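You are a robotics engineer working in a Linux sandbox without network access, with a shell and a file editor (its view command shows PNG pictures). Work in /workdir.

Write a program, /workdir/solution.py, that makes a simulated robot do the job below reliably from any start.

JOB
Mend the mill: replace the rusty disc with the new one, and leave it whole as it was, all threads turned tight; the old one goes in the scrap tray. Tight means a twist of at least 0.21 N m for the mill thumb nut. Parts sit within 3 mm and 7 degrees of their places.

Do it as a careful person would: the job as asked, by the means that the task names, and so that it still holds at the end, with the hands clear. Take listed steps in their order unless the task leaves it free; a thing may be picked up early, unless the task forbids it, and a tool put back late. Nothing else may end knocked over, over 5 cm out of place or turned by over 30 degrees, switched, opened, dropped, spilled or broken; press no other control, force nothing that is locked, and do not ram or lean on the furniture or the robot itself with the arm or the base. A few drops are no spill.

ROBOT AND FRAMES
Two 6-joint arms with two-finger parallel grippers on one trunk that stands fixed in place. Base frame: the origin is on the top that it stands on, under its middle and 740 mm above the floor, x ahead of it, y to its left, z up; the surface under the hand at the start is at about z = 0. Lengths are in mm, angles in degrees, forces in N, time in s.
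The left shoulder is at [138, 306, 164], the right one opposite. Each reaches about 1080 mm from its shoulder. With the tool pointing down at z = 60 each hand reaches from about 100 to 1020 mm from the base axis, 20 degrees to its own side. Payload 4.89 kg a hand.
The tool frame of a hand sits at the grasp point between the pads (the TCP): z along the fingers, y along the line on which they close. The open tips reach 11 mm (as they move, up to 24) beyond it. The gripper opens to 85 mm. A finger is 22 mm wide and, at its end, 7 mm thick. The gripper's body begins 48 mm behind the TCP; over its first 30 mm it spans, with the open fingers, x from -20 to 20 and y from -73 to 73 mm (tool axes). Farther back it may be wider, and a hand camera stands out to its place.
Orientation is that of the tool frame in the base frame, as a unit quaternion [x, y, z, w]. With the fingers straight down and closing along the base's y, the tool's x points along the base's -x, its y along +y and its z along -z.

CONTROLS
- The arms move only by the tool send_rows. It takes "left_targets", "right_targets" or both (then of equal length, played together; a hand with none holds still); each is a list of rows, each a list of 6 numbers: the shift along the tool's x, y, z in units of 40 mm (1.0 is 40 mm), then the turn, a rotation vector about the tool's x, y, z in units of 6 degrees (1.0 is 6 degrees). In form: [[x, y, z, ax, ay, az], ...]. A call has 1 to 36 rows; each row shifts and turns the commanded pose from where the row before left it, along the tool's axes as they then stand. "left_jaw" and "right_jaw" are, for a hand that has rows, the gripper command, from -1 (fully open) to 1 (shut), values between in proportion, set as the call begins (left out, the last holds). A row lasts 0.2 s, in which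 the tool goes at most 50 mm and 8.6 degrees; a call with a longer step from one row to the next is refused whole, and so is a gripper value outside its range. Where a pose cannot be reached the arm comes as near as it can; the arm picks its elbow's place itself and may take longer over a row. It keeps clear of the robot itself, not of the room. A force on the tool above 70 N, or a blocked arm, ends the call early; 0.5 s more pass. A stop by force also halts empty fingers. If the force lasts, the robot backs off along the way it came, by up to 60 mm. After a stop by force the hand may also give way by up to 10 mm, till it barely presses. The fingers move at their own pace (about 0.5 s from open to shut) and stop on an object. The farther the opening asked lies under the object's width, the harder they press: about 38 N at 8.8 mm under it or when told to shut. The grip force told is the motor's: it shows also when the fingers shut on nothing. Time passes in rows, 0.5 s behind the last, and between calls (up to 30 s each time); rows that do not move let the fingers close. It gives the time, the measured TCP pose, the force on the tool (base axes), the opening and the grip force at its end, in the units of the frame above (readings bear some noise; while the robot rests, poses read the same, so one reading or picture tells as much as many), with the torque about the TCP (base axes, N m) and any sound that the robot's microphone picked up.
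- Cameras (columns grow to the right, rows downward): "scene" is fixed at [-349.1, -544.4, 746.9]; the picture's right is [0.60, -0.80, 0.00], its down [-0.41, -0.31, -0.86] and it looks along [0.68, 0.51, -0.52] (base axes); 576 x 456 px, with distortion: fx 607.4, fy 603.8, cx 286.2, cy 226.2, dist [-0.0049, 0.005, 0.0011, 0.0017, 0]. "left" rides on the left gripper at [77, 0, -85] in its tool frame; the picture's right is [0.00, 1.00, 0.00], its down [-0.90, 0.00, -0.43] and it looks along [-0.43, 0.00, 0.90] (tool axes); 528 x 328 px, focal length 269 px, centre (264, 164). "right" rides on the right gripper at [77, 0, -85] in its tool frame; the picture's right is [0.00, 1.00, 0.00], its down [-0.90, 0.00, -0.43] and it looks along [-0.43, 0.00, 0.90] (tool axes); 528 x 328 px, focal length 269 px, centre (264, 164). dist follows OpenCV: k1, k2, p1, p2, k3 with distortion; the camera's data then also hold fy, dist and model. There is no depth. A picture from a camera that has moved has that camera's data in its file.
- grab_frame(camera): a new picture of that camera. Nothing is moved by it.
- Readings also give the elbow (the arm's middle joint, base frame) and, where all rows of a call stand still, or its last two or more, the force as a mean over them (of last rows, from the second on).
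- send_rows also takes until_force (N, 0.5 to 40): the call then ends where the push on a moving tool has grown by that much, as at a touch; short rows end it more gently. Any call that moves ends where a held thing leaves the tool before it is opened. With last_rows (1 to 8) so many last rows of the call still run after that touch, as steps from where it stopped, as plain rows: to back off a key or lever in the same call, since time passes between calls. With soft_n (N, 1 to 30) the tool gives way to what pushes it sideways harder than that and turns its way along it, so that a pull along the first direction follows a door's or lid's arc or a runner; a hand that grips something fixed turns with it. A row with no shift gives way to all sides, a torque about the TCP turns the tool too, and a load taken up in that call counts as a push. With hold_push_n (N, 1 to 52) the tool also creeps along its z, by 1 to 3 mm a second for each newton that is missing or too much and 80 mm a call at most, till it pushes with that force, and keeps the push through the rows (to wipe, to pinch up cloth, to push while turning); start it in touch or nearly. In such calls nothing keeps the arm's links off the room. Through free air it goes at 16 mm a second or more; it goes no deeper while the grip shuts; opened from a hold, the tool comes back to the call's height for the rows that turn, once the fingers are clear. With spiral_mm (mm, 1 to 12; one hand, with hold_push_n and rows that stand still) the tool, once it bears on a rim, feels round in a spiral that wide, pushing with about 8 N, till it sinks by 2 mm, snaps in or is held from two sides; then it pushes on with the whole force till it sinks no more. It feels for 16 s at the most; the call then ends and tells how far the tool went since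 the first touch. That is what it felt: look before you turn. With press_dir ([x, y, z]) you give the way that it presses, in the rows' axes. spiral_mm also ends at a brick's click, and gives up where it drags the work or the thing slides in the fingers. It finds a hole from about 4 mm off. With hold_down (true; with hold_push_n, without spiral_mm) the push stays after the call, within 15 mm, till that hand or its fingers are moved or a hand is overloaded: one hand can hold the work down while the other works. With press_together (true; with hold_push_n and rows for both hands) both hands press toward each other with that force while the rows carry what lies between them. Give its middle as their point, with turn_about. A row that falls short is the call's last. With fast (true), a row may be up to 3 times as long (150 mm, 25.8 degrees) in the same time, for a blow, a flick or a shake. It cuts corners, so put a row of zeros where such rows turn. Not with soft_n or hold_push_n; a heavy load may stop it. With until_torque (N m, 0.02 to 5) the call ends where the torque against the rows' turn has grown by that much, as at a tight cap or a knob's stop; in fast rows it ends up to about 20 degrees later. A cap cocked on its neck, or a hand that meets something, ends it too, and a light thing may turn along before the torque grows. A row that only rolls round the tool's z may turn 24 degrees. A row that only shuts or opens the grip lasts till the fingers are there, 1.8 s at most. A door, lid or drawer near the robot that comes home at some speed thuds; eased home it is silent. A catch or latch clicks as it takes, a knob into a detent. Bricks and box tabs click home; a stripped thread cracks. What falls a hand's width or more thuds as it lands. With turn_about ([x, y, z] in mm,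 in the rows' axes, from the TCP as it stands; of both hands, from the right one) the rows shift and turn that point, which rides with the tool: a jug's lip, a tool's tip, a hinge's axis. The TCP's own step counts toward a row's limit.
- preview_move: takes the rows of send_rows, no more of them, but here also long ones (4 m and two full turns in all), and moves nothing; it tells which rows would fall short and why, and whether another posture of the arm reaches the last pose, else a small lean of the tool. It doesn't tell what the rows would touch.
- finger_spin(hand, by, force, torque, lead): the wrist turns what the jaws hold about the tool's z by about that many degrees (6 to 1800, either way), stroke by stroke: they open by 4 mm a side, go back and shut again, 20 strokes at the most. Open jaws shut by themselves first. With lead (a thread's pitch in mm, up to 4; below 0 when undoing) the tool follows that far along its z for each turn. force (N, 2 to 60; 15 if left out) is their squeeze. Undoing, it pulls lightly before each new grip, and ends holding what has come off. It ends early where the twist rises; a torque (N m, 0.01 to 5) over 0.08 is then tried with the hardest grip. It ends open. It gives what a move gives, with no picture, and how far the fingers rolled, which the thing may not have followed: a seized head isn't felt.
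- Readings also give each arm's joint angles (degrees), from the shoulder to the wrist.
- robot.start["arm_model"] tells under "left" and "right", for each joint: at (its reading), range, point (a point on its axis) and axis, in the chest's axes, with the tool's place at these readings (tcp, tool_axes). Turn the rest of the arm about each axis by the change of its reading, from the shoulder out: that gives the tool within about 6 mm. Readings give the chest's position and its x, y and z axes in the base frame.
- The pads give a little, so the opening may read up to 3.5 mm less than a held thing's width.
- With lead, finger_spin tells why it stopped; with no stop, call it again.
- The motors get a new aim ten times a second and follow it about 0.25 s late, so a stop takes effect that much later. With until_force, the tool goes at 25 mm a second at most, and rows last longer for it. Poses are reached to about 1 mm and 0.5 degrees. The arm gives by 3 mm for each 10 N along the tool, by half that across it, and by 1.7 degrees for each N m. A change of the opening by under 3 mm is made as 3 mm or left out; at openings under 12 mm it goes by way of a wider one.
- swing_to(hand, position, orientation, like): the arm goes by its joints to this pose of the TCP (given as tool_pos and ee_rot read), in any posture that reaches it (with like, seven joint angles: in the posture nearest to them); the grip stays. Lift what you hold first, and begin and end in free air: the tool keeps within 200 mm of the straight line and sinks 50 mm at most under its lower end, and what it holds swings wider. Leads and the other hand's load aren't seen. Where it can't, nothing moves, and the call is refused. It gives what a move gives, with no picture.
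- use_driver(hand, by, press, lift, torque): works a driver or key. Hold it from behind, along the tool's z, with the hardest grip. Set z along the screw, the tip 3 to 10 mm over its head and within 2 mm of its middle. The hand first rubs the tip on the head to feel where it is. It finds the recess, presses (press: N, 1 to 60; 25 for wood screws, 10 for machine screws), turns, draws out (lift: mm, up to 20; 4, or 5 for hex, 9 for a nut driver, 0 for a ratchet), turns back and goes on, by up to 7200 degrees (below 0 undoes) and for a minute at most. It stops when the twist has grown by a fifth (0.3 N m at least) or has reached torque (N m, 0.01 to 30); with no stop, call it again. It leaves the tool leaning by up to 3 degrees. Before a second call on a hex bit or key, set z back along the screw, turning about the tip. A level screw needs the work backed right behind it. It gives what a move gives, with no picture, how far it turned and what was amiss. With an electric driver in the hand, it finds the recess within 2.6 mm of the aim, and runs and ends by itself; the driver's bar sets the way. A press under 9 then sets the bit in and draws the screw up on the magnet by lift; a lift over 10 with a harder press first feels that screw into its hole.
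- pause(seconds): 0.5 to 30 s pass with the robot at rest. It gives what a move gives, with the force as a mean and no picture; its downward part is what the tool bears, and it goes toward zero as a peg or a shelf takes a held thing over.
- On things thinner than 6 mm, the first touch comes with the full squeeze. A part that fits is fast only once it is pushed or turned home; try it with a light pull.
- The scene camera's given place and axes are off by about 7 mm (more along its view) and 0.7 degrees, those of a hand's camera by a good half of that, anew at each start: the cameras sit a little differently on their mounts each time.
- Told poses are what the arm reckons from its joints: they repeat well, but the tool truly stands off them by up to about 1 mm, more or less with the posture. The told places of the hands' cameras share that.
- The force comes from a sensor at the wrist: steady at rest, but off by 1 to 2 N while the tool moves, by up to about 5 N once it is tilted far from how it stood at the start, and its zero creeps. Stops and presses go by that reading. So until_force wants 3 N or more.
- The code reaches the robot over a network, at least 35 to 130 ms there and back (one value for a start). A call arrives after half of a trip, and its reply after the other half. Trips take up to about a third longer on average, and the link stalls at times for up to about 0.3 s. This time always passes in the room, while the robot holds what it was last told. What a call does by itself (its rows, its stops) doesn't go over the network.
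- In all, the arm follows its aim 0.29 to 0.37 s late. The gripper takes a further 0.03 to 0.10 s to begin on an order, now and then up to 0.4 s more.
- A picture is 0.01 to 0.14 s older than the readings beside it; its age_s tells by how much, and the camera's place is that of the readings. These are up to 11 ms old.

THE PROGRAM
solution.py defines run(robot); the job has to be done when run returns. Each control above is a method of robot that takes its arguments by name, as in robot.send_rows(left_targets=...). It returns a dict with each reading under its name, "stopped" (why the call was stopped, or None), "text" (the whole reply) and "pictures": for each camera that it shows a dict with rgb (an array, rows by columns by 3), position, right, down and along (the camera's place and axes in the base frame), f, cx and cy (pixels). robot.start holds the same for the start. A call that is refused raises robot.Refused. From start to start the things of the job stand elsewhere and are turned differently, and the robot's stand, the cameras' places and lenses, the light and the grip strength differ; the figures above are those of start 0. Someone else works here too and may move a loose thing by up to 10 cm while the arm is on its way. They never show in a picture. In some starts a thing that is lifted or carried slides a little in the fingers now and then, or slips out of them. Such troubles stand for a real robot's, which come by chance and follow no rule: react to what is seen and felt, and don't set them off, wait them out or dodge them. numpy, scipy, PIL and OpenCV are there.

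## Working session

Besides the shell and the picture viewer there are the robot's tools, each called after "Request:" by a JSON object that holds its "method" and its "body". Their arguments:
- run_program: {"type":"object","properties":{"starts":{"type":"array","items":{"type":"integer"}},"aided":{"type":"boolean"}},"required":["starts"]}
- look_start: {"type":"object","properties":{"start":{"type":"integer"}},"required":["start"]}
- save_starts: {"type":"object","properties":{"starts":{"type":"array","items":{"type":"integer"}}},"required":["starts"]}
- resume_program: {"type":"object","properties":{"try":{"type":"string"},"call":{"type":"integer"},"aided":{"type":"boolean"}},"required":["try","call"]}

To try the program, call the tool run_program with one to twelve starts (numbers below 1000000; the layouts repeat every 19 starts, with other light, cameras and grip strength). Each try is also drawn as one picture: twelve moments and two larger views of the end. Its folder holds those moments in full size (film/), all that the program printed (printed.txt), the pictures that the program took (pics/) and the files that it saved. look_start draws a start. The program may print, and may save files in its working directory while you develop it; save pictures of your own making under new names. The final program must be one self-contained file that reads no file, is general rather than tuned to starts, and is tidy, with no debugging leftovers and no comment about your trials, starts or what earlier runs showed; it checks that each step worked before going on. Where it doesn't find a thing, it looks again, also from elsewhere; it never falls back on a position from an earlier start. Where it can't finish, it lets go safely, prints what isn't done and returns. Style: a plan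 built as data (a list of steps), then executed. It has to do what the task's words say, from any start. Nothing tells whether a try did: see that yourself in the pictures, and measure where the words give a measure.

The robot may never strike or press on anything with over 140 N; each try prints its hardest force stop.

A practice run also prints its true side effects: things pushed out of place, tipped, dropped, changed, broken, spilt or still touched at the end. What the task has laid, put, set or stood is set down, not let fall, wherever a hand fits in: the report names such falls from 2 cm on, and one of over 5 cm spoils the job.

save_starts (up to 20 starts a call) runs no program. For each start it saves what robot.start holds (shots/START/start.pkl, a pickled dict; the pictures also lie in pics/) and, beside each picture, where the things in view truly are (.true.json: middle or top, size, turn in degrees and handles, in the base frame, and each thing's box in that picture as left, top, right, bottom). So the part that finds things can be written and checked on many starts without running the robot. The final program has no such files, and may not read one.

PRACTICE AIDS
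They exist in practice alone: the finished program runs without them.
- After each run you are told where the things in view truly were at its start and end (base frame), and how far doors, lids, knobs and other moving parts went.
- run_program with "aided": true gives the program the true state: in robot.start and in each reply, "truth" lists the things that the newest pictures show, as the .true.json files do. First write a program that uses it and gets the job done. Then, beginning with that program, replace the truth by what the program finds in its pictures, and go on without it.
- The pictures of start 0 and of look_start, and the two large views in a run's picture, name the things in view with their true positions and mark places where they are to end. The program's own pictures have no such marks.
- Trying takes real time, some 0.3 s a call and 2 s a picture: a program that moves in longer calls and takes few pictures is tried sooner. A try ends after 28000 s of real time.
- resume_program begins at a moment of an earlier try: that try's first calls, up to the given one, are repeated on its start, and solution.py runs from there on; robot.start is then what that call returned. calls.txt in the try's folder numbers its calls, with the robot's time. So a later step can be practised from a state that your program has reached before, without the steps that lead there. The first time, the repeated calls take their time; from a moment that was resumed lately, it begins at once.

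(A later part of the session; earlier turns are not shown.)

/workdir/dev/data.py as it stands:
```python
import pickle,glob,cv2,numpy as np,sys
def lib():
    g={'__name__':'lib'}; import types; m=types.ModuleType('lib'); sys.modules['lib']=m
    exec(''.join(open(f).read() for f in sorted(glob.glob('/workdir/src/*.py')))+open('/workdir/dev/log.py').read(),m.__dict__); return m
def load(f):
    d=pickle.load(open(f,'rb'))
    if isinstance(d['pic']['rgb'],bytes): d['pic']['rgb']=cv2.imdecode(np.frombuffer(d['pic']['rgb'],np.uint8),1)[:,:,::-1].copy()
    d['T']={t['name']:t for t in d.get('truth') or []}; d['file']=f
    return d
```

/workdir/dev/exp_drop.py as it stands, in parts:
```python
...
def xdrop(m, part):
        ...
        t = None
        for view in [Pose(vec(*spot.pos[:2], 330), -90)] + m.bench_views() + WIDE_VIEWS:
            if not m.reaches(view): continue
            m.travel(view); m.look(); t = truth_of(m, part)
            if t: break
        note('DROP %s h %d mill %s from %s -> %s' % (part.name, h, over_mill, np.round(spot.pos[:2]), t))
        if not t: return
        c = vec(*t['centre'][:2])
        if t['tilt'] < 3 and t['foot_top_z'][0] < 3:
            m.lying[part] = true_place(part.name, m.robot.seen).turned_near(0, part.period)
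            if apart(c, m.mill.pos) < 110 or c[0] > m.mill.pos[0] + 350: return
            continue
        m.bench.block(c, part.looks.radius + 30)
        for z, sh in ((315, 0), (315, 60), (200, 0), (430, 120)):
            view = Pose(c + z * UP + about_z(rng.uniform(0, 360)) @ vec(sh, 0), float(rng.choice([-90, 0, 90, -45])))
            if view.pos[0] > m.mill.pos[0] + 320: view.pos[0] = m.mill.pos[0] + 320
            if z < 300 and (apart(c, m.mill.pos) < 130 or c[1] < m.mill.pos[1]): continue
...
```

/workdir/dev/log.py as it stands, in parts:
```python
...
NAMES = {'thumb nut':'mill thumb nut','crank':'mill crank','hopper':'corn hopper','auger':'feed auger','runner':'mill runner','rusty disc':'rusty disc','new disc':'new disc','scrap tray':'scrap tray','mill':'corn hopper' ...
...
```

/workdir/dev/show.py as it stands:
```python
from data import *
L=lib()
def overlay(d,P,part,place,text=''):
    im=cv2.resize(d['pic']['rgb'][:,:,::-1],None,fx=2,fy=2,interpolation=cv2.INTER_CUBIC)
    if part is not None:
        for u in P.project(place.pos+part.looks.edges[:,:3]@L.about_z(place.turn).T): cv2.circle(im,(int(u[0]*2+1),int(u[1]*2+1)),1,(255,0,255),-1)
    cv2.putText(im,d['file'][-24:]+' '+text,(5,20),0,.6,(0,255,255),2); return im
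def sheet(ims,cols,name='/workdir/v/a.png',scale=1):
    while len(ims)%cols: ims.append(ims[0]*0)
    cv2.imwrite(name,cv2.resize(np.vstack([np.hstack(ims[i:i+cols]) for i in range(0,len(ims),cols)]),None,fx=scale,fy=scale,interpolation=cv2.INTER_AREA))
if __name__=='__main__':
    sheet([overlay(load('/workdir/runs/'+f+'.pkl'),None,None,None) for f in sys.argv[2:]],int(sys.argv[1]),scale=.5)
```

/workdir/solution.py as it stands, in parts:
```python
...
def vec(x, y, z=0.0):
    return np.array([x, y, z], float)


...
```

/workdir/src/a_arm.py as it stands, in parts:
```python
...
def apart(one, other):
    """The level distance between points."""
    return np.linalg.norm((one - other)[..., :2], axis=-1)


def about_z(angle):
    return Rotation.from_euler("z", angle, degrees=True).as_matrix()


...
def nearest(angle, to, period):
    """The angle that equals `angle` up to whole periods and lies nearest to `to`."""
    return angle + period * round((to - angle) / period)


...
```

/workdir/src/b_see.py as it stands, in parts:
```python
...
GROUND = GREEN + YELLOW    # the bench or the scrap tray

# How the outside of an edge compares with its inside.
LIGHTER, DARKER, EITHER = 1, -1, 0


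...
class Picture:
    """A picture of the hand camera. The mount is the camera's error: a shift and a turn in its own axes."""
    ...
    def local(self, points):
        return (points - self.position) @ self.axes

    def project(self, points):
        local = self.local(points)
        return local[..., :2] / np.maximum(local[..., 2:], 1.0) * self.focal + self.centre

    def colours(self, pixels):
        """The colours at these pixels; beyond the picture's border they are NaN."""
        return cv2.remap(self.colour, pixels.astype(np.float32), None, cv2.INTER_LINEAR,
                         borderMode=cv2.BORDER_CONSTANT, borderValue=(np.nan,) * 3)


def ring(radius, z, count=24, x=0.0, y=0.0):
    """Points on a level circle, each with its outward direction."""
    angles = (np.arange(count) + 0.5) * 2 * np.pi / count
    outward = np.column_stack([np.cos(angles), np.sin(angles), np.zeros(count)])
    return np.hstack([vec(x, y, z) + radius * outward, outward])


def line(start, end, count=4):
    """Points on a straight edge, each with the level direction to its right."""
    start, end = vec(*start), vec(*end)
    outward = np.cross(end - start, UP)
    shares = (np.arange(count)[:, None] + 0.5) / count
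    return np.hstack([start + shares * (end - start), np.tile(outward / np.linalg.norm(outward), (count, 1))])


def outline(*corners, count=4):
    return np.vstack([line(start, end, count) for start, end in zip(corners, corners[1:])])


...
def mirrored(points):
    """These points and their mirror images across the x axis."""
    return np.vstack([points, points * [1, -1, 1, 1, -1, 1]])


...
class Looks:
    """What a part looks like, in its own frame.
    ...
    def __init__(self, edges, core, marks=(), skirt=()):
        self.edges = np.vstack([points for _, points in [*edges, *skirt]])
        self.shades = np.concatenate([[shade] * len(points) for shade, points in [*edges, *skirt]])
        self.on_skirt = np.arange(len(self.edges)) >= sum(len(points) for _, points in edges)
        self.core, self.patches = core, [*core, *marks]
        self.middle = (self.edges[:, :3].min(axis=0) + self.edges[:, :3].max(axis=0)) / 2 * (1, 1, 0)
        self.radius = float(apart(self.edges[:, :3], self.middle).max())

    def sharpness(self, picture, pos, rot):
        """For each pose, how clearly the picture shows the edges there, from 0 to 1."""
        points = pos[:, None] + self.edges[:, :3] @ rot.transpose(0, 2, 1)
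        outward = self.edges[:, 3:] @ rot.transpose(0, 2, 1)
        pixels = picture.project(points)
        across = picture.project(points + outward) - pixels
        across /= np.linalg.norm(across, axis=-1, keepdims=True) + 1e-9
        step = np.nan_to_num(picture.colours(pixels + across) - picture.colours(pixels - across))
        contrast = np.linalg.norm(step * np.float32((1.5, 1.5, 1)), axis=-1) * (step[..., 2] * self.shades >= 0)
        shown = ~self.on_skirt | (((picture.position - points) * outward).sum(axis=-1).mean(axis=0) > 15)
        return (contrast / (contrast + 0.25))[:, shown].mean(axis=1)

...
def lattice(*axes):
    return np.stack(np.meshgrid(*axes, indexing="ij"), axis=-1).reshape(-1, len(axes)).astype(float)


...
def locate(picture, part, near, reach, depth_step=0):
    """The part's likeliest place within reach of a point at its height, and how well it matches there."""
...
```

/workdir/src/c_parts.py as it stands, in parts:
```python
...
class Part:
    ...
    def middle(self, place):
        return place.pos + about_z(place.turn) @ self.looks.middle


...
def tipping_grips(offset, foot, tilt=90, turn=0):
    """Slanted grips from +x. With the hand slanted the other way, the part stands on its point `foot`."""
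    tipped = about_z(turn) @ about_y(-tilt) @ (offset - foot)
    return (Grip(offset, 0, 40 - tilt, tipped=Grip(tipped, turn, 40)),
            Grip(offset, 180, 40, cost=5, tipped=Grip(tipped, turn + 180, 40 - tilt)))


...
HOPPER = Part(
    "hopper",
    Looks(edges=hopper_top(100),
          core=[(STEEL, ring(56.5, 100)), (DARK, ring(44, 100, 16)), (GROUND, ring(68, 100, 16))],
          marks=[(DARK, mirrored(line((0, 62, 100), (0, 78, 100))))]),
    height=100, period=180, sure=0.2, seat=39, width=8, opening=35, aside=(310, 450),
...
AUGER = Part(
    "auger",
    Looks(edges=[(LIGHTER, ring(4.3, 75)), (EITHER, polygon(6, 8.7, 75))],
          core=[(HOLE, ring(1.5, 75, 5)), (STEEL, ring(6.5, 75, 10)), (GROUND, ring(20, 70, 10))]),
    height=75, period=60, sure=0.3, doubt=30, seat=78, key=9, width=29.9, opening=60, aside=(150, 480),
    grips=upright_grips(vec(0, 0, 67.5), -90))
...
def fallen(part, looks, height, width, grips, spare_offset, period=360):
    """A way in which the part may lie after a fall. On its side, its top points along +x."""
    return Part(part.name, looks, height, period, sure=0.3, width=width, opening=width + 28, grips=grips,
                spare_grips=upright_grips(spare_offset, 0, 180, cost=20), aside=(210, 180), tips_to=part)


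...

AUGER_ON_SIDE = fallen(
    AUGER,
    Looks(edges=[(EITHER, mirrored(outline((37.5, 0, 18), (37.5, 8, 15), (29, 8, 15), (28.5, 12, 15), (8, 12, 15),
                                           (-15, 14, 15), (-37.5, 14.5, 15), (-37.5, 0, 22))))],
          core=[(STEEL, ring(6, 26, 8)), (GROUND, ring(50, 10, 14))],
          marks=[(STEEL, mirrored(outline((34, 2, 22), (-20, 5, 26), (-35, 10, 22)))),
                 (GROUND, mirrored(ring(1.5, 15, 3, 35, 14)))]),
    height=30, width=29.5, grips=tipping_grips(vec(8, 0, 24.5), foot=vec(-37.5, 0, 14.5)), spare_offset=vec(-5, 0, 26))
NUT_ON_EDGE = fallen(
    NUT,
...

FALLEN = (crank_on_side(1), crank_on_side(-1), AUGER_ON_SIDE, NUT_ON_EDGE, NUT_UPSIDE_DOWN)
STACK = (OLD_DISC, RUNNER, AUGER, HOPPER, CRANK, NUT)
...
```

```bash
cd /workdir/dev && cat > forms.py <<'E'
from show import *
from multiprocessing import Pool
name=sys.argv[1]; part=[p for p in (L.NUT,L.CRANK,L.AUGER,L.HOPPER) if p.name==name][0]
forms=[part]+[f for f in L.FALLEN if f.name==name]
def job(f):
    d=load(f); t=d['T'].get(L.NAMES[name])
    if not t or d['held'] or d['mill'] is None or t['foot_top_z'][0]>30: return
    P=L.Picture(d['pic'],d['mount']); c=np.array(t['centre']); u=P.project(c); dist=P.local(c)[2]
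    if not(30<u[0]<498 and 30<u[1]<240): return
    if t['tilt']<8 and hash(f[-20:])%12: return
    wide=P.position[2]>450
    res=[L.locate(P,fm,P.target if wide else L.vec(c[0]+20,c[1]-30),450 if wide else 150) for fm in forms]
    k=int(np.argmax([q/fm.sure for (p,q),fm in zip(res,forms)])); p,q=res[k]
    im=None
    if t['tilt']>=8:
        big=overlay(d,P,forms[k],p); R=int(2*(forms[k].looks.radius+18)*P.focal/dist)
        M=np.array([[128/R,0,128-128/R*2*u[0]],[0,128/R,128-128/R*2*u[1]]]); im=cv2.warpAffine(big,M,(256,256))
        cv2.putText(im,'%s k%d q%.2f'%(f[-11:-4],k,q),(3,14),0,.5,(0,255,255),1)
    return '%s tilt %3d d%3d %s -> %d  q %s err %.0f'%(f[-20:-4],t['tilt'],dist,'W' if wide else ' ',k,' '.join('%.2f'%q for _,q in res),L.apart(forms[k].middle(p),c)),im,t['tilt']
with Pool(8) as pool: R=[r for r in pool.map(job,sorted(glob.glob('/workdir/runs/02[0-9]*/p*.pkl'))) if r]
F=[r for r in R if r[2]>=8]; U=[r for r in R if r[2]<8]
for r in F[::max(1,len(F)//24)]+U[::max(1,len(U)//8)]: print(r[0])
sheet([r[1] for r in F[::max(1,len(F)//20)]][:20],5)
E
nproc; python3 forms.py crank
```

```text
2
020_start22/p012 tilt  13 d502 W -> 0  q 0.40 0.21 0.27 err 2
020_start22/p016 tilt  13 d372   -> 0  q 0.54 0.15 0.23 err 1
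020_start22/p021 tilt  13 d503 W -> 0  q 0.39 0.21 0.27 err 2
020_start22/p025 tilt  13 d370   -> 0  q 0.54 0.15 0.23 err 1
021_start40/p024 tilt  90 d370   -> 1  q 0.26 0.53 0.17 err 1
021_start40/p027 tilt  90 d541 W -> 1  q 0.38 0.53 0.22 err 2
021_start40/p030 tilt  90 d514 W -> 1  q 0.29 0.59 0.21 err 2
021_start40/p033 tilt  90 d361   -> 1  q 0.26 0.42 0.15 err 1
021_start44/p021 tilt  90 d482   -> 1  q 0.23 0.56 0.19 err 4
021_start45/p021 tilt  90 d376   -> 1  q 0.25 0.54 0.18 err 2
021_start45/p024 tilt  90 d278   -> 1  q 0.24 0.57 0.18 err 1
021_start45/p032 tilt  90 d474   -> 0  q 0.28 0.21 0.15 err 26
021_start45/p037 tilt  90 d483   -> 1  q 0.31 0.56 0.22 err 3
021_start45/p042 tilt  90 d381   -> 1  q 0.20 0.56 0.22 err 1
021_start45/p045 tilt  90 d380   -> 1  q 0.21 0.56 0.22 err 1
021_start45/p049 tilt  90 d390   -> 1  q 0.18 0.57 0.20 err 2
021_start45/p053 tilt  90 d385   -> 1  q 0.19 0.58 0.20 err 1
021_start49/p018 tilt  90 d381   -> 1  q 0.26 0.59 0.19 err 3
021_start49/p021 tilt  90 d285   -> 1  q 0.24 0.53 0.16 err 2
021_start49/p026 tilt  90 d517   -> 2  q 0.05 0.09 0.09 err 77
021_start49/p031 tilt  90 d496   -> 1  q 0.27 0.47 0.19 err 3
021_start49/p035 tilt  90 d500   -> 1  q 0.18 0.28 0.17 err 1
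021_start49/p040 tilt  90 d300   -> 1  q 0.16 0.37 0.16 err 1
021_start49/p043 tilt  90 d405   -> 1  q 0.17 0.58 0.20 err 1
021_start49/p046 tilt  90 d385   -> 1  q 0.18 0.58 0.20 err 1
021_start49/p049 tilt  90 d397   -> 1  q 0.17 0.52 0.20 err 1
021_start55/p018 tilt  90 d380   -> 1  q 0.28 0.48 0.27 err 4
021_start55/p022 tilt  90 d496   -> 1  q 0.23 0.31 0.15 err 23
021_start55/p030 tilt  90 d472   -> 0  q 0.17 0.11 0.12 err 221
021_start55/p034 tilt  90 d534 W -> 1  q 0.21 0.33 0.16 err 6
021_start55/p038 tilt  90 d364   -> 1  q 0.17 0.41 0.18 err 13
021_start55/p041 tilt  90 d365   -> 1  q 0.17 0.42 0.17 err 13
020_start20/p017 tilt   0 d514 W -> 0  q 0.57 0.23 0.18 err 6
020_start23/p034 tilt   0 d507 W -> 0  q 0.52 0.20 0.23 err 3
020_start23/p060 tilt   0 d510 W -> 0  q 0.61 0.26 0.22 err 4
020_start24/p011 tilt   0 d165   -> 0  q 0.52 0.13 0.15 err 4
020_start26/p011 tilt   0 d174   -> 0  q 0.53 0.13 0.16 err 3
020_start31/p046 tilt   0 d484 W -> 0  q 0.45 0.15 0.21 err 2
020_start32/p011 tilt   0 d164   -> 0  q 0.51 0.12 0.13 err 3
020_start34/p036 tilt   0 d410   -> 0  q 0.57 0.29 0.26 err 3
```

View /workdir/v/a.png

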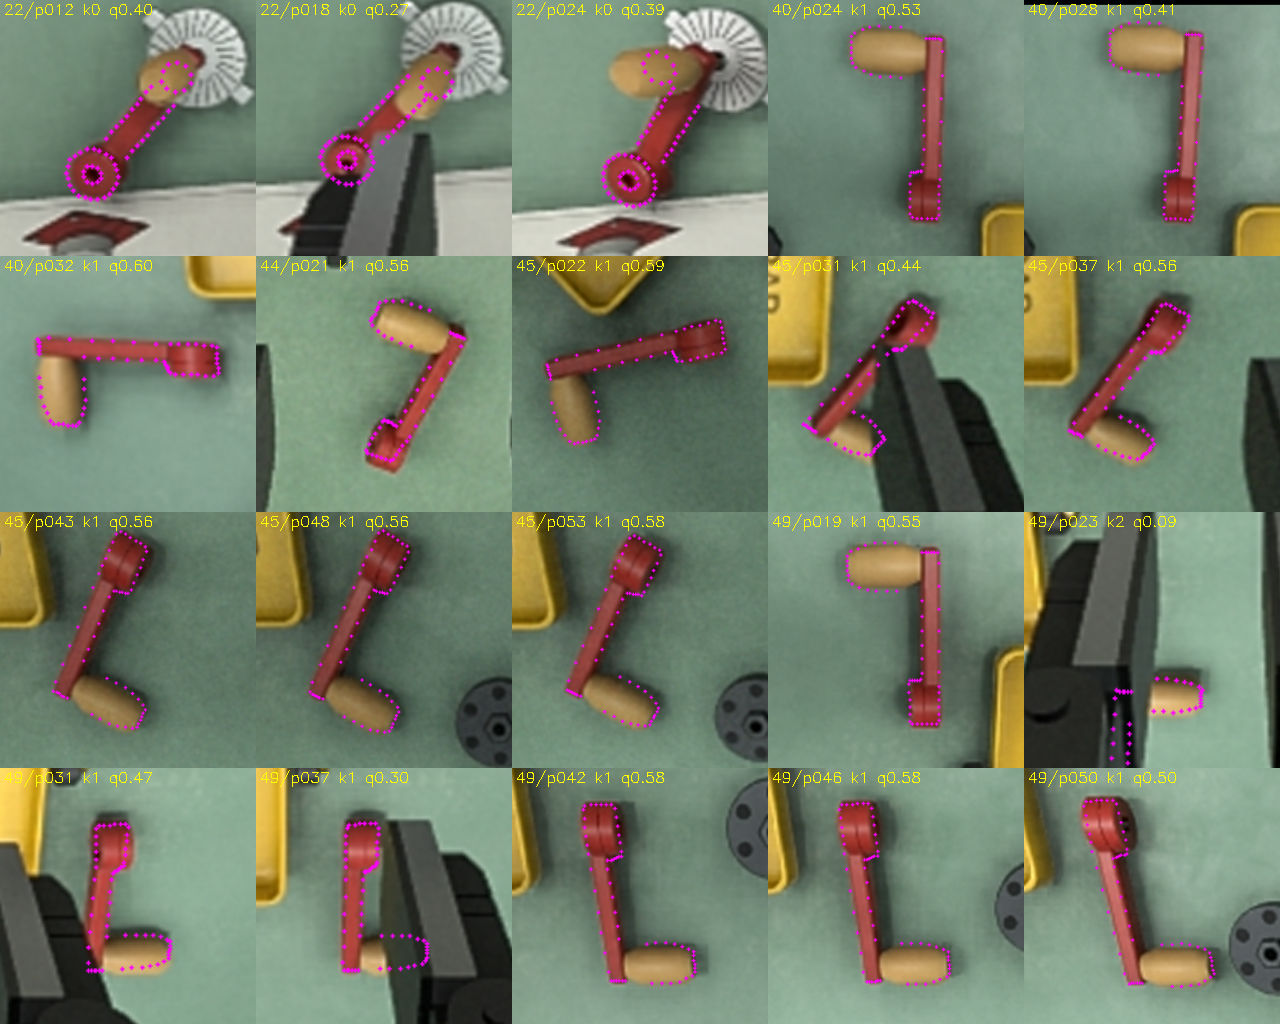

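```bash
cd /workdir/dev && python3 forms.py auger | cut -c4- && cp ../v/a.png ../v/a1.png && python3 forms.py "thumb nut" | cut -c4- && python3 -c "
import cv2,numpy as np
a=cv2.imread('../v/a1.png'); b=cv2.imread('../v/a.png'); cv2.imwrite('../v/a.png',cv2.resize(np.hstack([a,b[:a.shape[0]]]) if a.shape==b.shape else np.vstack([a,b]),None,fx=.62,fy=.62,interpolation=cv2.INTER_AREA))"
```

```text
_start23/p032 tilt  91 d384   -> 1  q 0.21 0.32 err 5
_start23/p034 tilt  91 d545 W -> 1  q 0.21 0.30 err 7
_start23/p035 tilt  91 d532 W -> 1  q 0.19 0.30 err 10
_start23/p036 tilt  91 d529 W -> 1  q 0.20 0.31 err 1
_start23/p038 tilt  91 d383   -> 1  q 0.21 0.34 err 4
_start23/p040 tilt  91 d543 W -> 1  q 0.21 0.37 err 3
_start23/p041 tilt  91 d531 W -> 1  q 0.16 0.31 err 7
_start23/p042 tilt  91 d530 W -> 1  q 0.24 0.32 err 4
_start23/p043 tilt  91 d347   -> 1  q 0.19 0.21 err 3
_start23/p045 tilt  91 d382   -> 1  q 0.22 0.34 err 5
_start23/p047 tilt  91 d543 W -> 1  q 0.21 0.30 err 10
_start23/p048 tilt  91 d530 W -> 1  q 0.21 0.28 err 13
_start23/p049 tilt  91 d529 W -> 1  q 0.22 0.29 err 3
_start23/p050 tilt  91 d346   -> 1  q 0.18 0.21 err 8
_start23/p052 tilt  91 d383   -> 1  q 0.20 0.33 err 5
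_start23/p054 tilt  91 d543 W -> 1  q 0.21 0.34 err 4
_start23/p055 tilt  91 d530 W -> 1  q 0.19 0.31 err 8
_start23/p056 tilt  91 d530 W -> 1  q 0.23 0.34 err 4
_start23/p057 tilt  91 d346   -> 1  q 0.19 0.20 err 9
_start23/p059 tilt  91 d383   -> 1  q 0.20 0.34 err 5
_start23/p061 tilt  91 d544 W -> 1  q 0.21 0.34 err 4
_start23/p062 tilt  91 d533 W -> 1  q 0.20 0.30 err 7
_start23/p063 tilt  91 d529 W -> 1  q 0.24 0.32 err 4
_start23/p064 tilt  91 d347   -> 1  q 0.19 0.20 err 9
_start44/p031 tilt  91 d361   -> 1  q 0.22 0.28 err 0
_start44/p032 tilt  91 d376   -> 1  q 0.21 0.27 err 2
_start44/p033 tilt  91 d352   -> 1  q 0.24 0.25 err 4
_start44/p034 tilt  91 d272   -> 1  q 0.19 0.33 err 0
_start44/p035 tilt  91 d449 W -> 1  q 0.14 0.31 err 0
_start45/p037 tilt  91 d361   -> 1  q 0.14 0.21 err 9
_start45/p038 tilt  91 d381   -> 1  q 0.16 0.32 err 0
_start45/p039 tilt  91 d387   -> 1  q 0.18 0.29 err 3
_start45/p040 tilt  91 d278   -> 1  q 0.15 0.30 err 1
_start46/p028 tilt  91 d376   -> 1  q 0.16 0.28 err 1
_start46/p029 tilt  91 d376   -> 1  q 0.16 0.31 err 6
_start46/p030 tilt  91 d272   -> 1  q 0.15 0.24 err 1
_start46/p031 tilt  91 d496 W -> 1  q 0.12 0.28 err 7
_start49/p037 tilt  91 d406   -> 1  q 0.16 0.31 err 2
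_start49/p038 tilt  91 d388   -> 1  q 0.16 0.25 err 4
_start49/p039 tilt  91 d414   -> 1  q 0.17 0.35 err 5
_start49/p040 tilt  91 d284   -> 1  q 0.16 0.24 err 1
_start55/p030 tilt  91 d397   -> 1  q 0.17 0.28 err 1
_start55/p031 tilt  91 d391   -> 1  q 0.13 0.31 err 5
_start55/p032 tilt  91 d400   -> 1  q 0.15 0.29 err 5
_start55/p033 tilt  91 d287   -> 1  q 0.18 0.27 err 1
_start55/p034 tilt  91 d457 W -> 1  q 0.19 0.29 err 590
_start23/p013 tilt   0 d204   -> 0  q 0.47 0.15 err 1
_start40/p016 tilt 180 d432   -> 2  q 0.13 0.22 0.39 err 3
_start40/p019 tilt 180 d283   -> 2  q 0.13 0.18 0.54 err 1
_start40/p023 tilt 180 d230   -> 2  q 0.13 0.29 0.48 err 2
_start40/p026 tilt 180 d403   -> 2  q 0.11 0.19 0.41 err 2
_start40/p030 tilt 180 d544 W -> 2  q 0.08 0.21 0.28 err 3
_start40/p033 tilt 180 d397   -> 2  q 0.11 0.18 0.42 err 2
_start43/p011 tilt 180 d398   -> 2  q 0.19 0.21 0.45 err 1
_start43/p014 tilt 180 d519 W -> 2  q 0.14 0.20 0.37 err 3
_start44/p018 tilt  90 d374   -> 1  q 0.10 0.58 0.07 err 2
_start44/p036 tilt  90 d423   -> 1  q 0.12 0.50 0.11 err 0
_start44/p040 tilt  90 d406   -> 1  q 0.12 0.51 0.09 err 0
_start44/p044 tilt  90 d400   -> 1  q 0.14 0.51 0.13 err 2
_start45/p016 tilt  90 d396   -> 1  q 0.08 0.40 0.08 err 4
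_start45/p019 tilt  90 d277   -> 1  q 0.10 0.32 0.12 err 2
_start45/p023 tilt  90 d405   -> 1  q 0.12 0.45 0.12 err 3
_start45/p028 tilt  90 d373   -> 1  q 0.06 0.44 0.08 err 3
_start45/p032 tilt  90 d426   -> 1  q 0.08 0.43 0.10 err 4
_start45/p036 tilt  90 d260   -> 1  q 0.11 0.25 0.10 err 89
_start45/p039 tilt  90 d434   -> 1  q 0.10 0.40 0.09 err 2
_start46/p011 tilt 180 d379   -> 2  q 0.10 0.17 0.35 err 1
_start46/p014 tilt 180 d535 W -> 2  q 0.07 0.20 0.22 err 1
_start46/p022 tilt 180 d471   -> 2  q 0.07 0.22 0.30 err 1
_start46/p029 tilt 180 d480   -> 1  q 0.05 0.15 0.06 err 42
_start46/p034 tilt 180 d144   -> 2  q 0.09 0.15 0.54 err 2
_start49/p015 tilt  90 d397   -> 1  q 0.15 0.45 0.17 err 3
_start49/p019 tilt  90 d429   -> 1  q 0.09 0.47 0.13 err 4
_start49/p022 tilt  90 d555 W -> 1  q 0.14 0.44 0.15 err 3
_start49/p027 tilt  90 d454   -> 1  q 0.12 0.45 0.14 err 10
_start49/p031 tilt  90 d454   -> 1  q 0.16 0.55 0.23 err 4
_start49/p035 tilt  90 d458   -> 1  q 0.09 0.48 0.13 err 2
_start49/p040 tilt  90 d280   -> 1  q 0.15 0.45 0.18 err 3
_start49/p043 tilt  90 d363   -> 1  q 0.16 0.47 0.15 err 1
_start19/p039 tilt   0 d474   -> 2  q 0.08 0.11 0.12 err 139
_start21/p010 tilt   0 d181   -> 0  q 0.55 0.25 0.14 err 1
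_start21/p044 tilt   0 d181   -> 0  q 0.57 0.28 0.19 err 1
_start22/p012 tilt   0 d536 W -> 1  q 0.07 0.29 0.09 err 16
_start23/p030 tilt   0 d439   -> 0  q 0.49 0.28 0.32 err 3
_start23/p039 tilt   0 d543 W -> 0  q 0.40 0.26 0.08 err 4
_start23/p045 tilt   0 d438   -> 0  q 0.48 0.29 0.33 err 3
_start23/p056 tilt   0 d522 W -> 0  q 0.38 0.21 0.38 err 0
_start24/p010 tilt   0 d167   -> 0  q 0.56 0.26 0.18 err 1
_start25/p030 tilt   0 d265   -> 0  q 0.56 0.27 0.24 err 2
_start31/p039 tilt   0 d448   -> 0  q 0.46 0.30 0.31 err 2
_start31/p047 tilt   0 d462   -> 0  q 0.47 0.29 0.29 err 2
_start31/p062 tilt   0 d520 W -> 0  q 0.45 0.26 0.28 err 0
_start31/p063 tilt   0 d522 W -> 0  q 0.35 0.21 0.33 err 1
```

View /workdir/v/a.png

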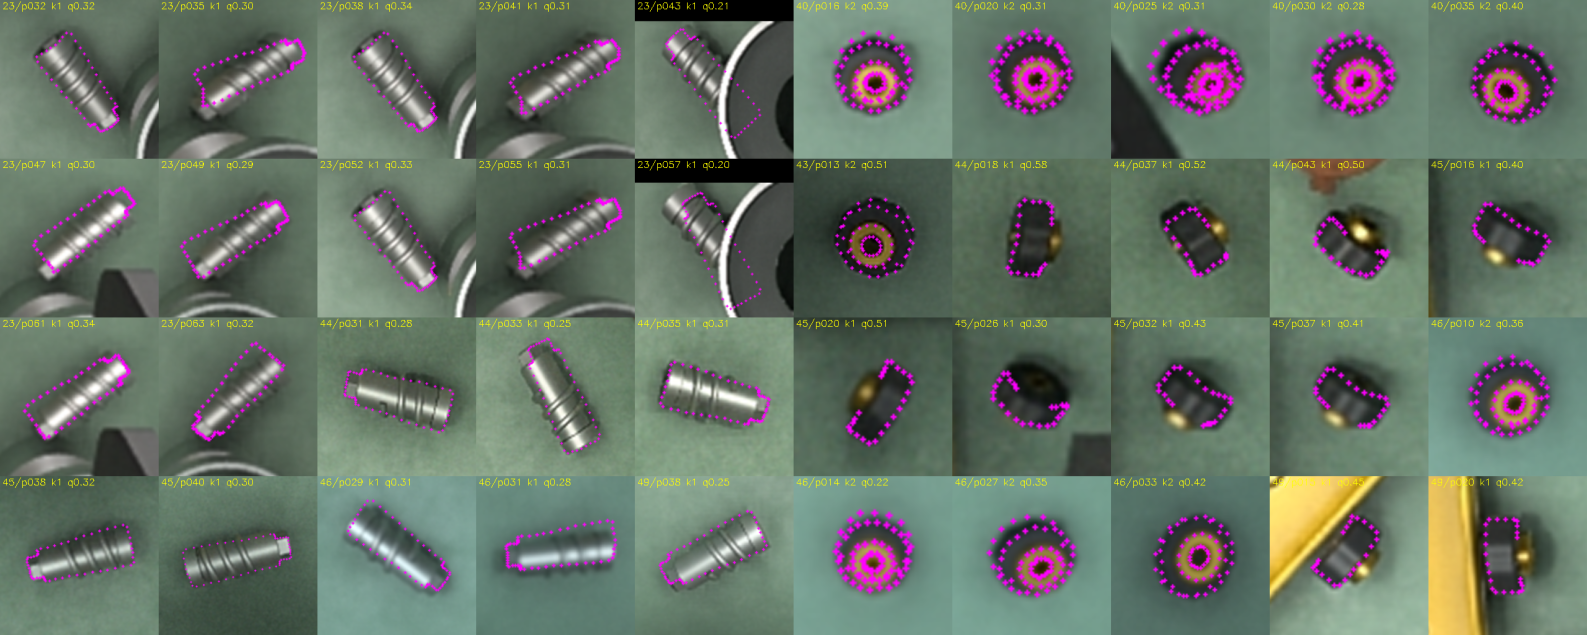

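```bash
cd /workdir/dev && cat > hue.py <<'E'
from show import *
ims=[]
for f in '020_start23/p032 020_start23/p035 021_start44/p031 021_start44/p033 021_start44/p034 021_start45/p037 021_start45/p040 021_start46/p029 021_start46/p030 021_start49/p038 021_start49/p040 021_start55/p033'.split():
    d=load('/workdir/runs/'+f+'.pkl'); t=d['T']['feed auger']; P=L.Picture(d['pic'],d['mount']); c=np.array(t['centre'])
    g=L.lattice(np.arange(-55,55,.5),np.arange(-55,55,.5),[0]).reshape(220,220,3)@L.about_z(t['yaw']).T+c
    col=np.nan_to_num(P.colours(P.project(g)))
    h=np.clip((col[...,0]+col[...,1])*500+60,0,255); l=np.clip(col[...,2]*90+150,0,255)
    ims.append(cv2.cvtColor(np.uint8(np.hstack([h,l])),cv2.COLOR_GRAY2BGR))
sheet(ims,3)
E
python3 hue.py
```

```text
(no output)
```

View /workdir/v/a.png

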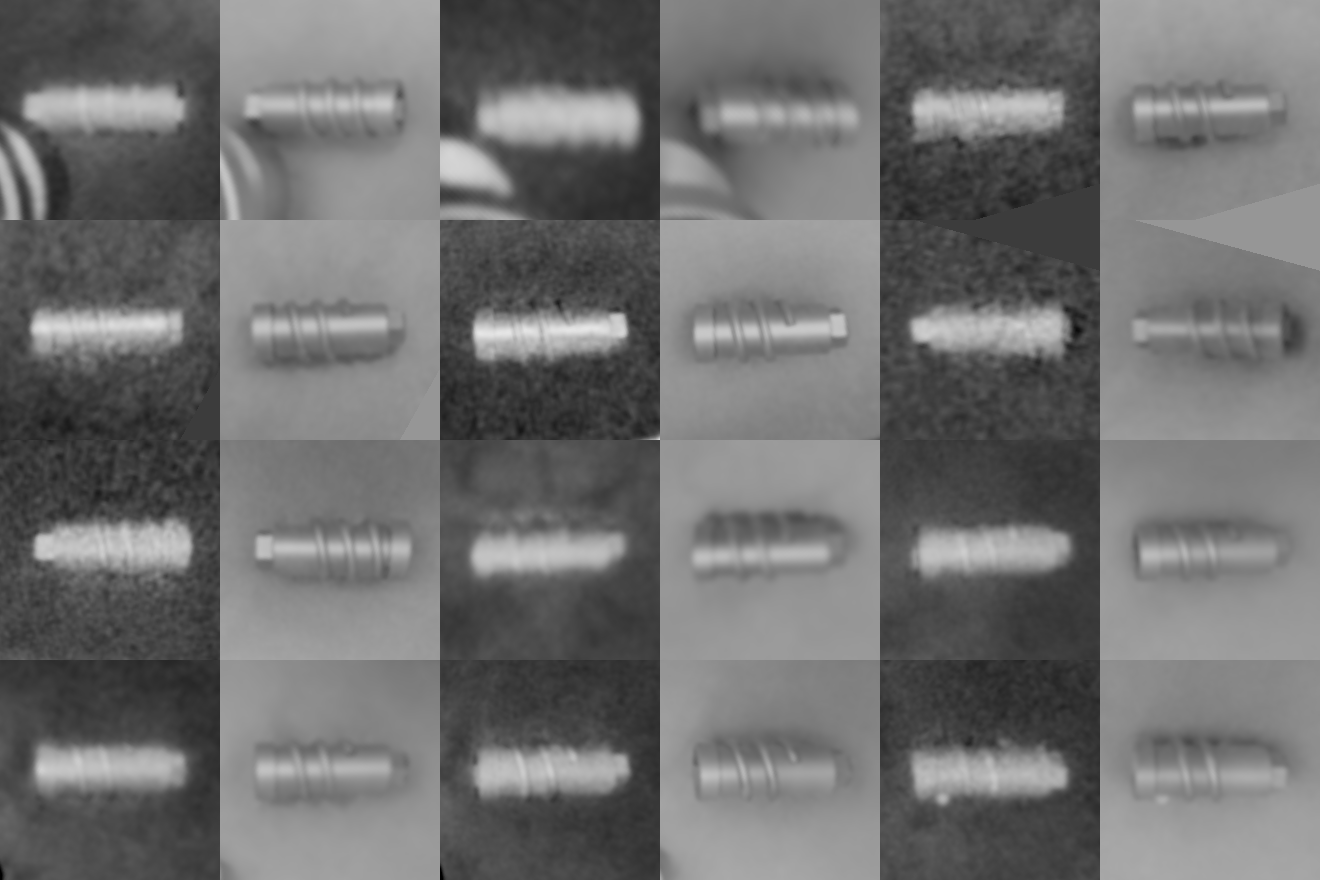

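```bash
cd /workdir && cat > dev/ed.py <<'E'
def sub(path, *pairs):
    path='/workdir/'+path; s=open(path).read()
    for a,b in pairs:
        if isinstance(a,tuple): a=s[s.index(a[0]):s.index(a[1],s.index(a[0]))] if a[1] else s[s.index(a[0]):]
        assert s.count(a)==1,(path,a,s.count(a))
        s=s.replace(a,b)
    open(path,'w').write(s)
E
cd dev && python3 - <<'E'
from ed import sub
sub('src/b_see.py',
('''# How the outside of an edge compares with its inside.
LIGHTER, DARKER, EITHER = 1, -1, 0
''','''# Shades: how the outside of an edge compares with its inside, as the way the colour changes and what counts of it.
LIGHTER = (0, 0, 1), (1.5, 1.5, 1)
DARKER = (0, 0, -1), (1.5, 1.5, 1)
EITHER = (0, 0, 0), (1.5, 1.5, 1)
GREENER = (-1, -1, 0), (3, 3, 0)
'''),
('''        self.shades = np.concatenate([[shade] * len(points) for shade, points in [*edges, *skirt]])
''','''        self.shades = np.float32([shade for shade, points in [*edges, *skirt] for _ in points])
'''),
('''        contrast = np.linalg.norm(step * np.float32((1.5, 1.5, 1)), axis=-1) * (step[..., 2] * self.shades >= 0)
''','''        contrast = np.linalg.norm(step * self.shades[:, 1], axis=-1) * ((step * self.shades[:, 0]).sum(axis=-1) >= 0)
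'''))
sub('src/c_parts.py',
(('AUGER_ON_SIDE = fallen(','    height=30, width=29.5, grips=tipping_grips(vec(8'),'''AUGER_ON_SIDE = fallen(
    AUGER,
    Looks(edges=[(GREENER, mirrored(outline((37.5, 0, 21), (37.5, 6, 19), (27, 9, 19), (5, 11, 19), (-16, 12, 19),
                                            (-37.5, 12, 19), (-37.5, 0, 26)))),
                 *[(EITHER, line((x, -7, 26), (x, 7, 26), 2)) for x in np.arange(-28, -7, 1.5)]],
          core=[(BARE_METAL, ring(6, 26, 8)), (GROUND, ring(50, 10, 14))],
          marks=[(BARE_METAL, mirrored(outline((34, 2, 22), (-20, 5, 26), (-35, 8, 22)))),
                 (GROUND, mirrored(outline((42, 0, 15), (36, 13, 15), (-35, 20, 15))))]),
'''),
('''NUT_ON_EDGE = fallen(''','''HOPPER_ON_SIDE = fallen(
    HOPPER,
    Looks(edges=[(GREENER, mirrored(outline((47, 57, 60), (34, 57, 58), (-1, 31, 52), (-14, 41, 50), (-49, 41, 45),
                                            (-55, 30, 71), (-57, 0, 83), count=6))),
                 (EITHER, mirrored(outline((47, 55, 75), (42, 35, 104), (39, 0, 116))))],
          core=[(BARE_METAL, ring(20, 85, 12)), (GROUND, ring(95, 50, 16))],
          marks=[(BARE_METAL, mirrored(outline((35, 45, 85), (0, 15, 78), (-20, 28, 75), (-48, 28, 72)))),
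                 (GROUND, mirrored(outline((-2, 42, 50), (-50, 50, 42), (-66, 0, 80))))]),
    height=117, width=4, grips=tipping_grips(vec(60, 56, 72), foot=vec(-49, 0, 41.5), tilt=80), spare_offset=vec(0, 0, 60))
NUT_ON_EDGE = fallen('''),
('AUGER_ON_SIDE, NUT_ON_EDGE','AUGER_ON_SIDE, HOPPER_ON_SIDE, NUT_ON_EDGE'))
sub('src/b_see.py',('RED = [','BARE_METAL = [((0.15, 0.1, 0), (0.06, 0.05, 1))]\nRED = ['))
sub('dev/forms.py',("L.apart(forms[k].middle(p),c))","L.apart(forms[k].middle(p),c))+(' dir %.0f'%L.nearest(p.turn-t['yaw']-(-90 if f[-11:-9] in('23','45') else 90),0,360) if name=='auger' else '')"))
E
python3 forms.py auger | cut -c10- | awk '{printf "%s%s",$0,(NR%2?" | ":"\n")}' && cp ../v/a.png ../v/a1.png && python3 forms.py hopper | cut -c4- && python3 -c "
import cv2,numpy as np
a=cv2.imread('../v/a1.png'); b=cv2.imread('../v/a.png'); cv2.imwrite('../v/a.png',cv2.resize(np.vstack([a[:512],b]),None,fx=.9,fy=.9,interpolation=cv2.INTER_AREA))"
```

```text
23/p032 tilt  91 d384   -> 1  q 0.21 0.27 err 4 dir 0 | 23/p034 tilt  91 d545 W -> 1  q 0.21 0.34 err 2 dir 176
23/p035 tilt  91 d532 W -> 1  q 0.19 0.28 err 7 dir 170 | 23/p036 tilt  91 d529 W -> 1  q 0.20 0.29 err 0 dir 173
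23/p038 tilt  91 d383   -> 1  q 0.21 0.27 err 4 dir 1 | 23/p040 tilt  91 d543 W -> 1  q 0.21 0.31 err 1 dir 1
23/p041 tilt  91 d531 W -> 1  q 0.16 0.26 err 4 dir -176 | 23/p042 tilt  91 d530 W -> 1  q 0.24 0.29 err 1 dir 173
23/p043 tilt  91 d347   -> 0  q 0.19 0.17 err 98 dir 72 | 23/p045 tilt  91 d382   -> 1  q 0.22 0.29 err 4 dir -0
23/p047 tilt  91 d543 W -> 1  q 0.21 0.27 err 3 dir -175 | 23/p048 tilt  91 d530 W -> 1  q 0.21 0.25 err 4 dir 179
23/p049 tilt  91 d529 W -> 1  q 0.22 0.28 err 2 dir 171 | 23/p050 tilt  91 d346   -> 1  q 0.18 0.22 err 4 dir 176
23/p052 tilt  91 d383   -> 1  q 0.20 0.27 err 5 dir -1 | 23/p054 tilt  91 d543 W -> 1  q 0.21 0.27 err 4 dir -174
23/p055 tilt  91 d530 W -> 1  q 0.19 0.26 err 3 dir -178 | 23/p056 tilt  91 d530 W -> 1  q 0.23 0.28 err 2 dir -175
23/p057 tilt  91 d346   -> 1  q 0.19 0.22 err 3 dir 178 | 23/p059 tilt  91 d383   -> 1  q 0.20 0.28 err 4 dir 0
23/p061 tilt  91 d544 W -> 1  q 0.21 0.29 err 1 dir 175 | 23/p062 tilt  91 d533 W -> 1  q 0.20 0.25 err 4 dir 179
23/p063 tilt  91 d529 W -> 1  q 0.24 0.32 err 2 dir 2 | 23/p064 tilt  91 d347   -> 0  q 0.19 0.18 err 98 dir 74
44/p031 tilt  91 d361   -> 1  q 0.22 0.29 err 1 dir 3 | 44/p032 tilt  91 d376   -> 1  q 0.21 0.24 err 2 dir 3
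44/p033 tilt  91 d352   -> 1  q 0.24 0.28 err 2 dir 2 | 44/p034 tilt  91 d272   -> 1  q 0.19 0.32 err 0 dir 3
44/p035 tilt  91 d449 W -> 1  q 0.14 0.30 err 1 dir 3 | 45/p037 tilt  91 d361   -> 1  q 0.14 0.30 err 1 dir -2
45/p038 tilt  91 d381   -> 1  q 0.16 0.29 err 1 dir -0 | 45/p039 tilt  91 d387   -> 1  q 0.18 0.33 err 1 dir 1
45/p040 tilt  91 d278   -> 1  q 0.15 0.35 err 0 dir -1 | 46/p028 tilt  91 d376   -> 1  q 0.16 0.28 err 1 dir 2
46/p029 tilt  91 d376   -> 1  q 0.16 0.24 err 1 dir 4 | 46/p030 tilt  91 d272   -> 1  q 0.15 0.26 err 0 dir 2
46/p031 tilt  91 d496 W -> 1  q 0.12 0.32 err 1 dir -0 | 49/p037 tilt  91 d406   -> 1  q 0.16 0.29 err 1 dir 3
49/p038 tilt  91 d388   -> 1  q 0.16 0.32 err 0 dir -0 | 49/p039 tilt  91 d414   -> 1  q 0.17 0.31 err 2 dir 0
49/p040 tilt  91 d284   -> 1  q 0.16 0.30 err 1 dir 1 | 55/p030 tilt  91 d397   -> 1  q 0.17 0.28 err 1 dir -3
55/p031 tilt  91 d391   -> 1  q 0.13 0.33 err 1 dir -2 | 55/p032 tilt  91 d400   -> 1  q 0.15 0.26 err 2 dir -3
55/p033 tilt  91 d287   -> 1  q 0.18 0.26 err 1 dir -2 | 55/p034 tilt  91 d457 W -> 1  q 0.19 0.29 err 2 dir -2
25/p030 tilt   0 d190   -> 0  q 0.48 0.18 err 1 dir 57 | 45/p032 tilt   0 d359   -> 0  q 0.38 0.23 err 0 dir 174
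49/p032 tilt   0 d366   -> 0  q 0.44 0.19 err 1 dir 36 | _start45/p027 tilt 102 d358   -> 1  q 0.04 0.19 err 3
_start45/p028 tilt 102 d353   -> 1  q 0.07 0.18 err 6
_start45/p029 tilt 102 d254   -> 1  q 0.05 0.15 err 25
_start45/p030 tilt 102 d512 W -> 1  q 0.10 0.21 err 5
_start45/p039 tilt 102 d412   -> 1  q 0.08 0.18 err 26
_start46/p023 tilt 108 d352   -> 1  q 0.04 0.14 err 5
_start46/p024 tilt 108 d369   -> 1  q 0.07 0.15 err 18
_start46/p025 tilt 108 d248   -> 1  q 0.03 0.16 err 19
_start46/p026 tilt 108 d505 W -> 1  q 0.04 0.14 err 28
_start46/p028 tilt 108 d342   -> 1  q 0.07 0.12 err 26
_start46/p030 tilt 108 d239   -> 1  q 0.04 0.08 err 33
_start46/p031 tilt 108 d540 W -> 1  q 0.04 0.14 err 66
_start49/p026 tilt  81 d331   -> 1  q 0.03 0.10 err 20
_start49/p027 tilt  81 d354   -> 1  q 0.06 0.21 err 7
_start49/p028 tilt  81 d335   -> 1  q 0.05 0.19 err 6
_start49/p029 tilt  81 d250   -> 1  q 0.06 0.12 err 17
_start49/p030 tilt  81 d476 W -> 1  q 0.07 0.21 err 10
_start49/p038 tilt  81 d410   -> 1  q 0.06 0.18 err 3
_start49/p039 tilt  81 d351   -> 1  q 0.04 0.21 err 11
_start49/p040 tilt  81 d266   -> 1  q 0.04 0.10 err 36
_start55/p023 tilt 120 d363   -> 1  q 0.04 0.18 err 21
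_start55/p024 tilt 120 d382   -> 1  q 0.06 0.14 err 28
_start55/p025 tilt 120 d259   -> 1  q 0.03 0.13 err 4
_start55/p026 tilt 120 d461 W -> 1  q 0.04 0.16 err 3
_start55/p031 tilt 120 d450   -> 1  q 0.07 0.13 err 78
_start21/p013 tilt   0 d203   -> 1  q 0.05 0.07 err 69
_start21/p031 tilt   0 d204   -> 1  q 0.04 0.09 err 62
_start23/p013 tilt   0 d203   -> 0  q 0.04 0.06 err 81
_start23/p030 tilt   0 d360   -> 0  q 0.40 0.13 err 2
_start23/p043 tilt   0 d324   -> 0  q 0.33 0.08 err 2
_start23/p045 tilt   0 d359   -> 0  q 0.40 0.12 err 2
_start23/p048 tilt   0 d516 W -> 0  q 0.30 0.17 err 2
_start23/p062 tilt   0 d519 W -> 0  q 0.32 0.17 err 2
_start31/p040 tilt   0 d515 W -> 0  q 0.34 0.18 err 0
_start33/p012 tilt   0 d211   -> 0  q 0.33 0.10 err 1
_start33/p035 tilt   0 d213   -> 0  q 0.35 0.10 err 1
_start34/p043 tilt   0 d352   -> 0  q 0.51 0.11 err 0
```

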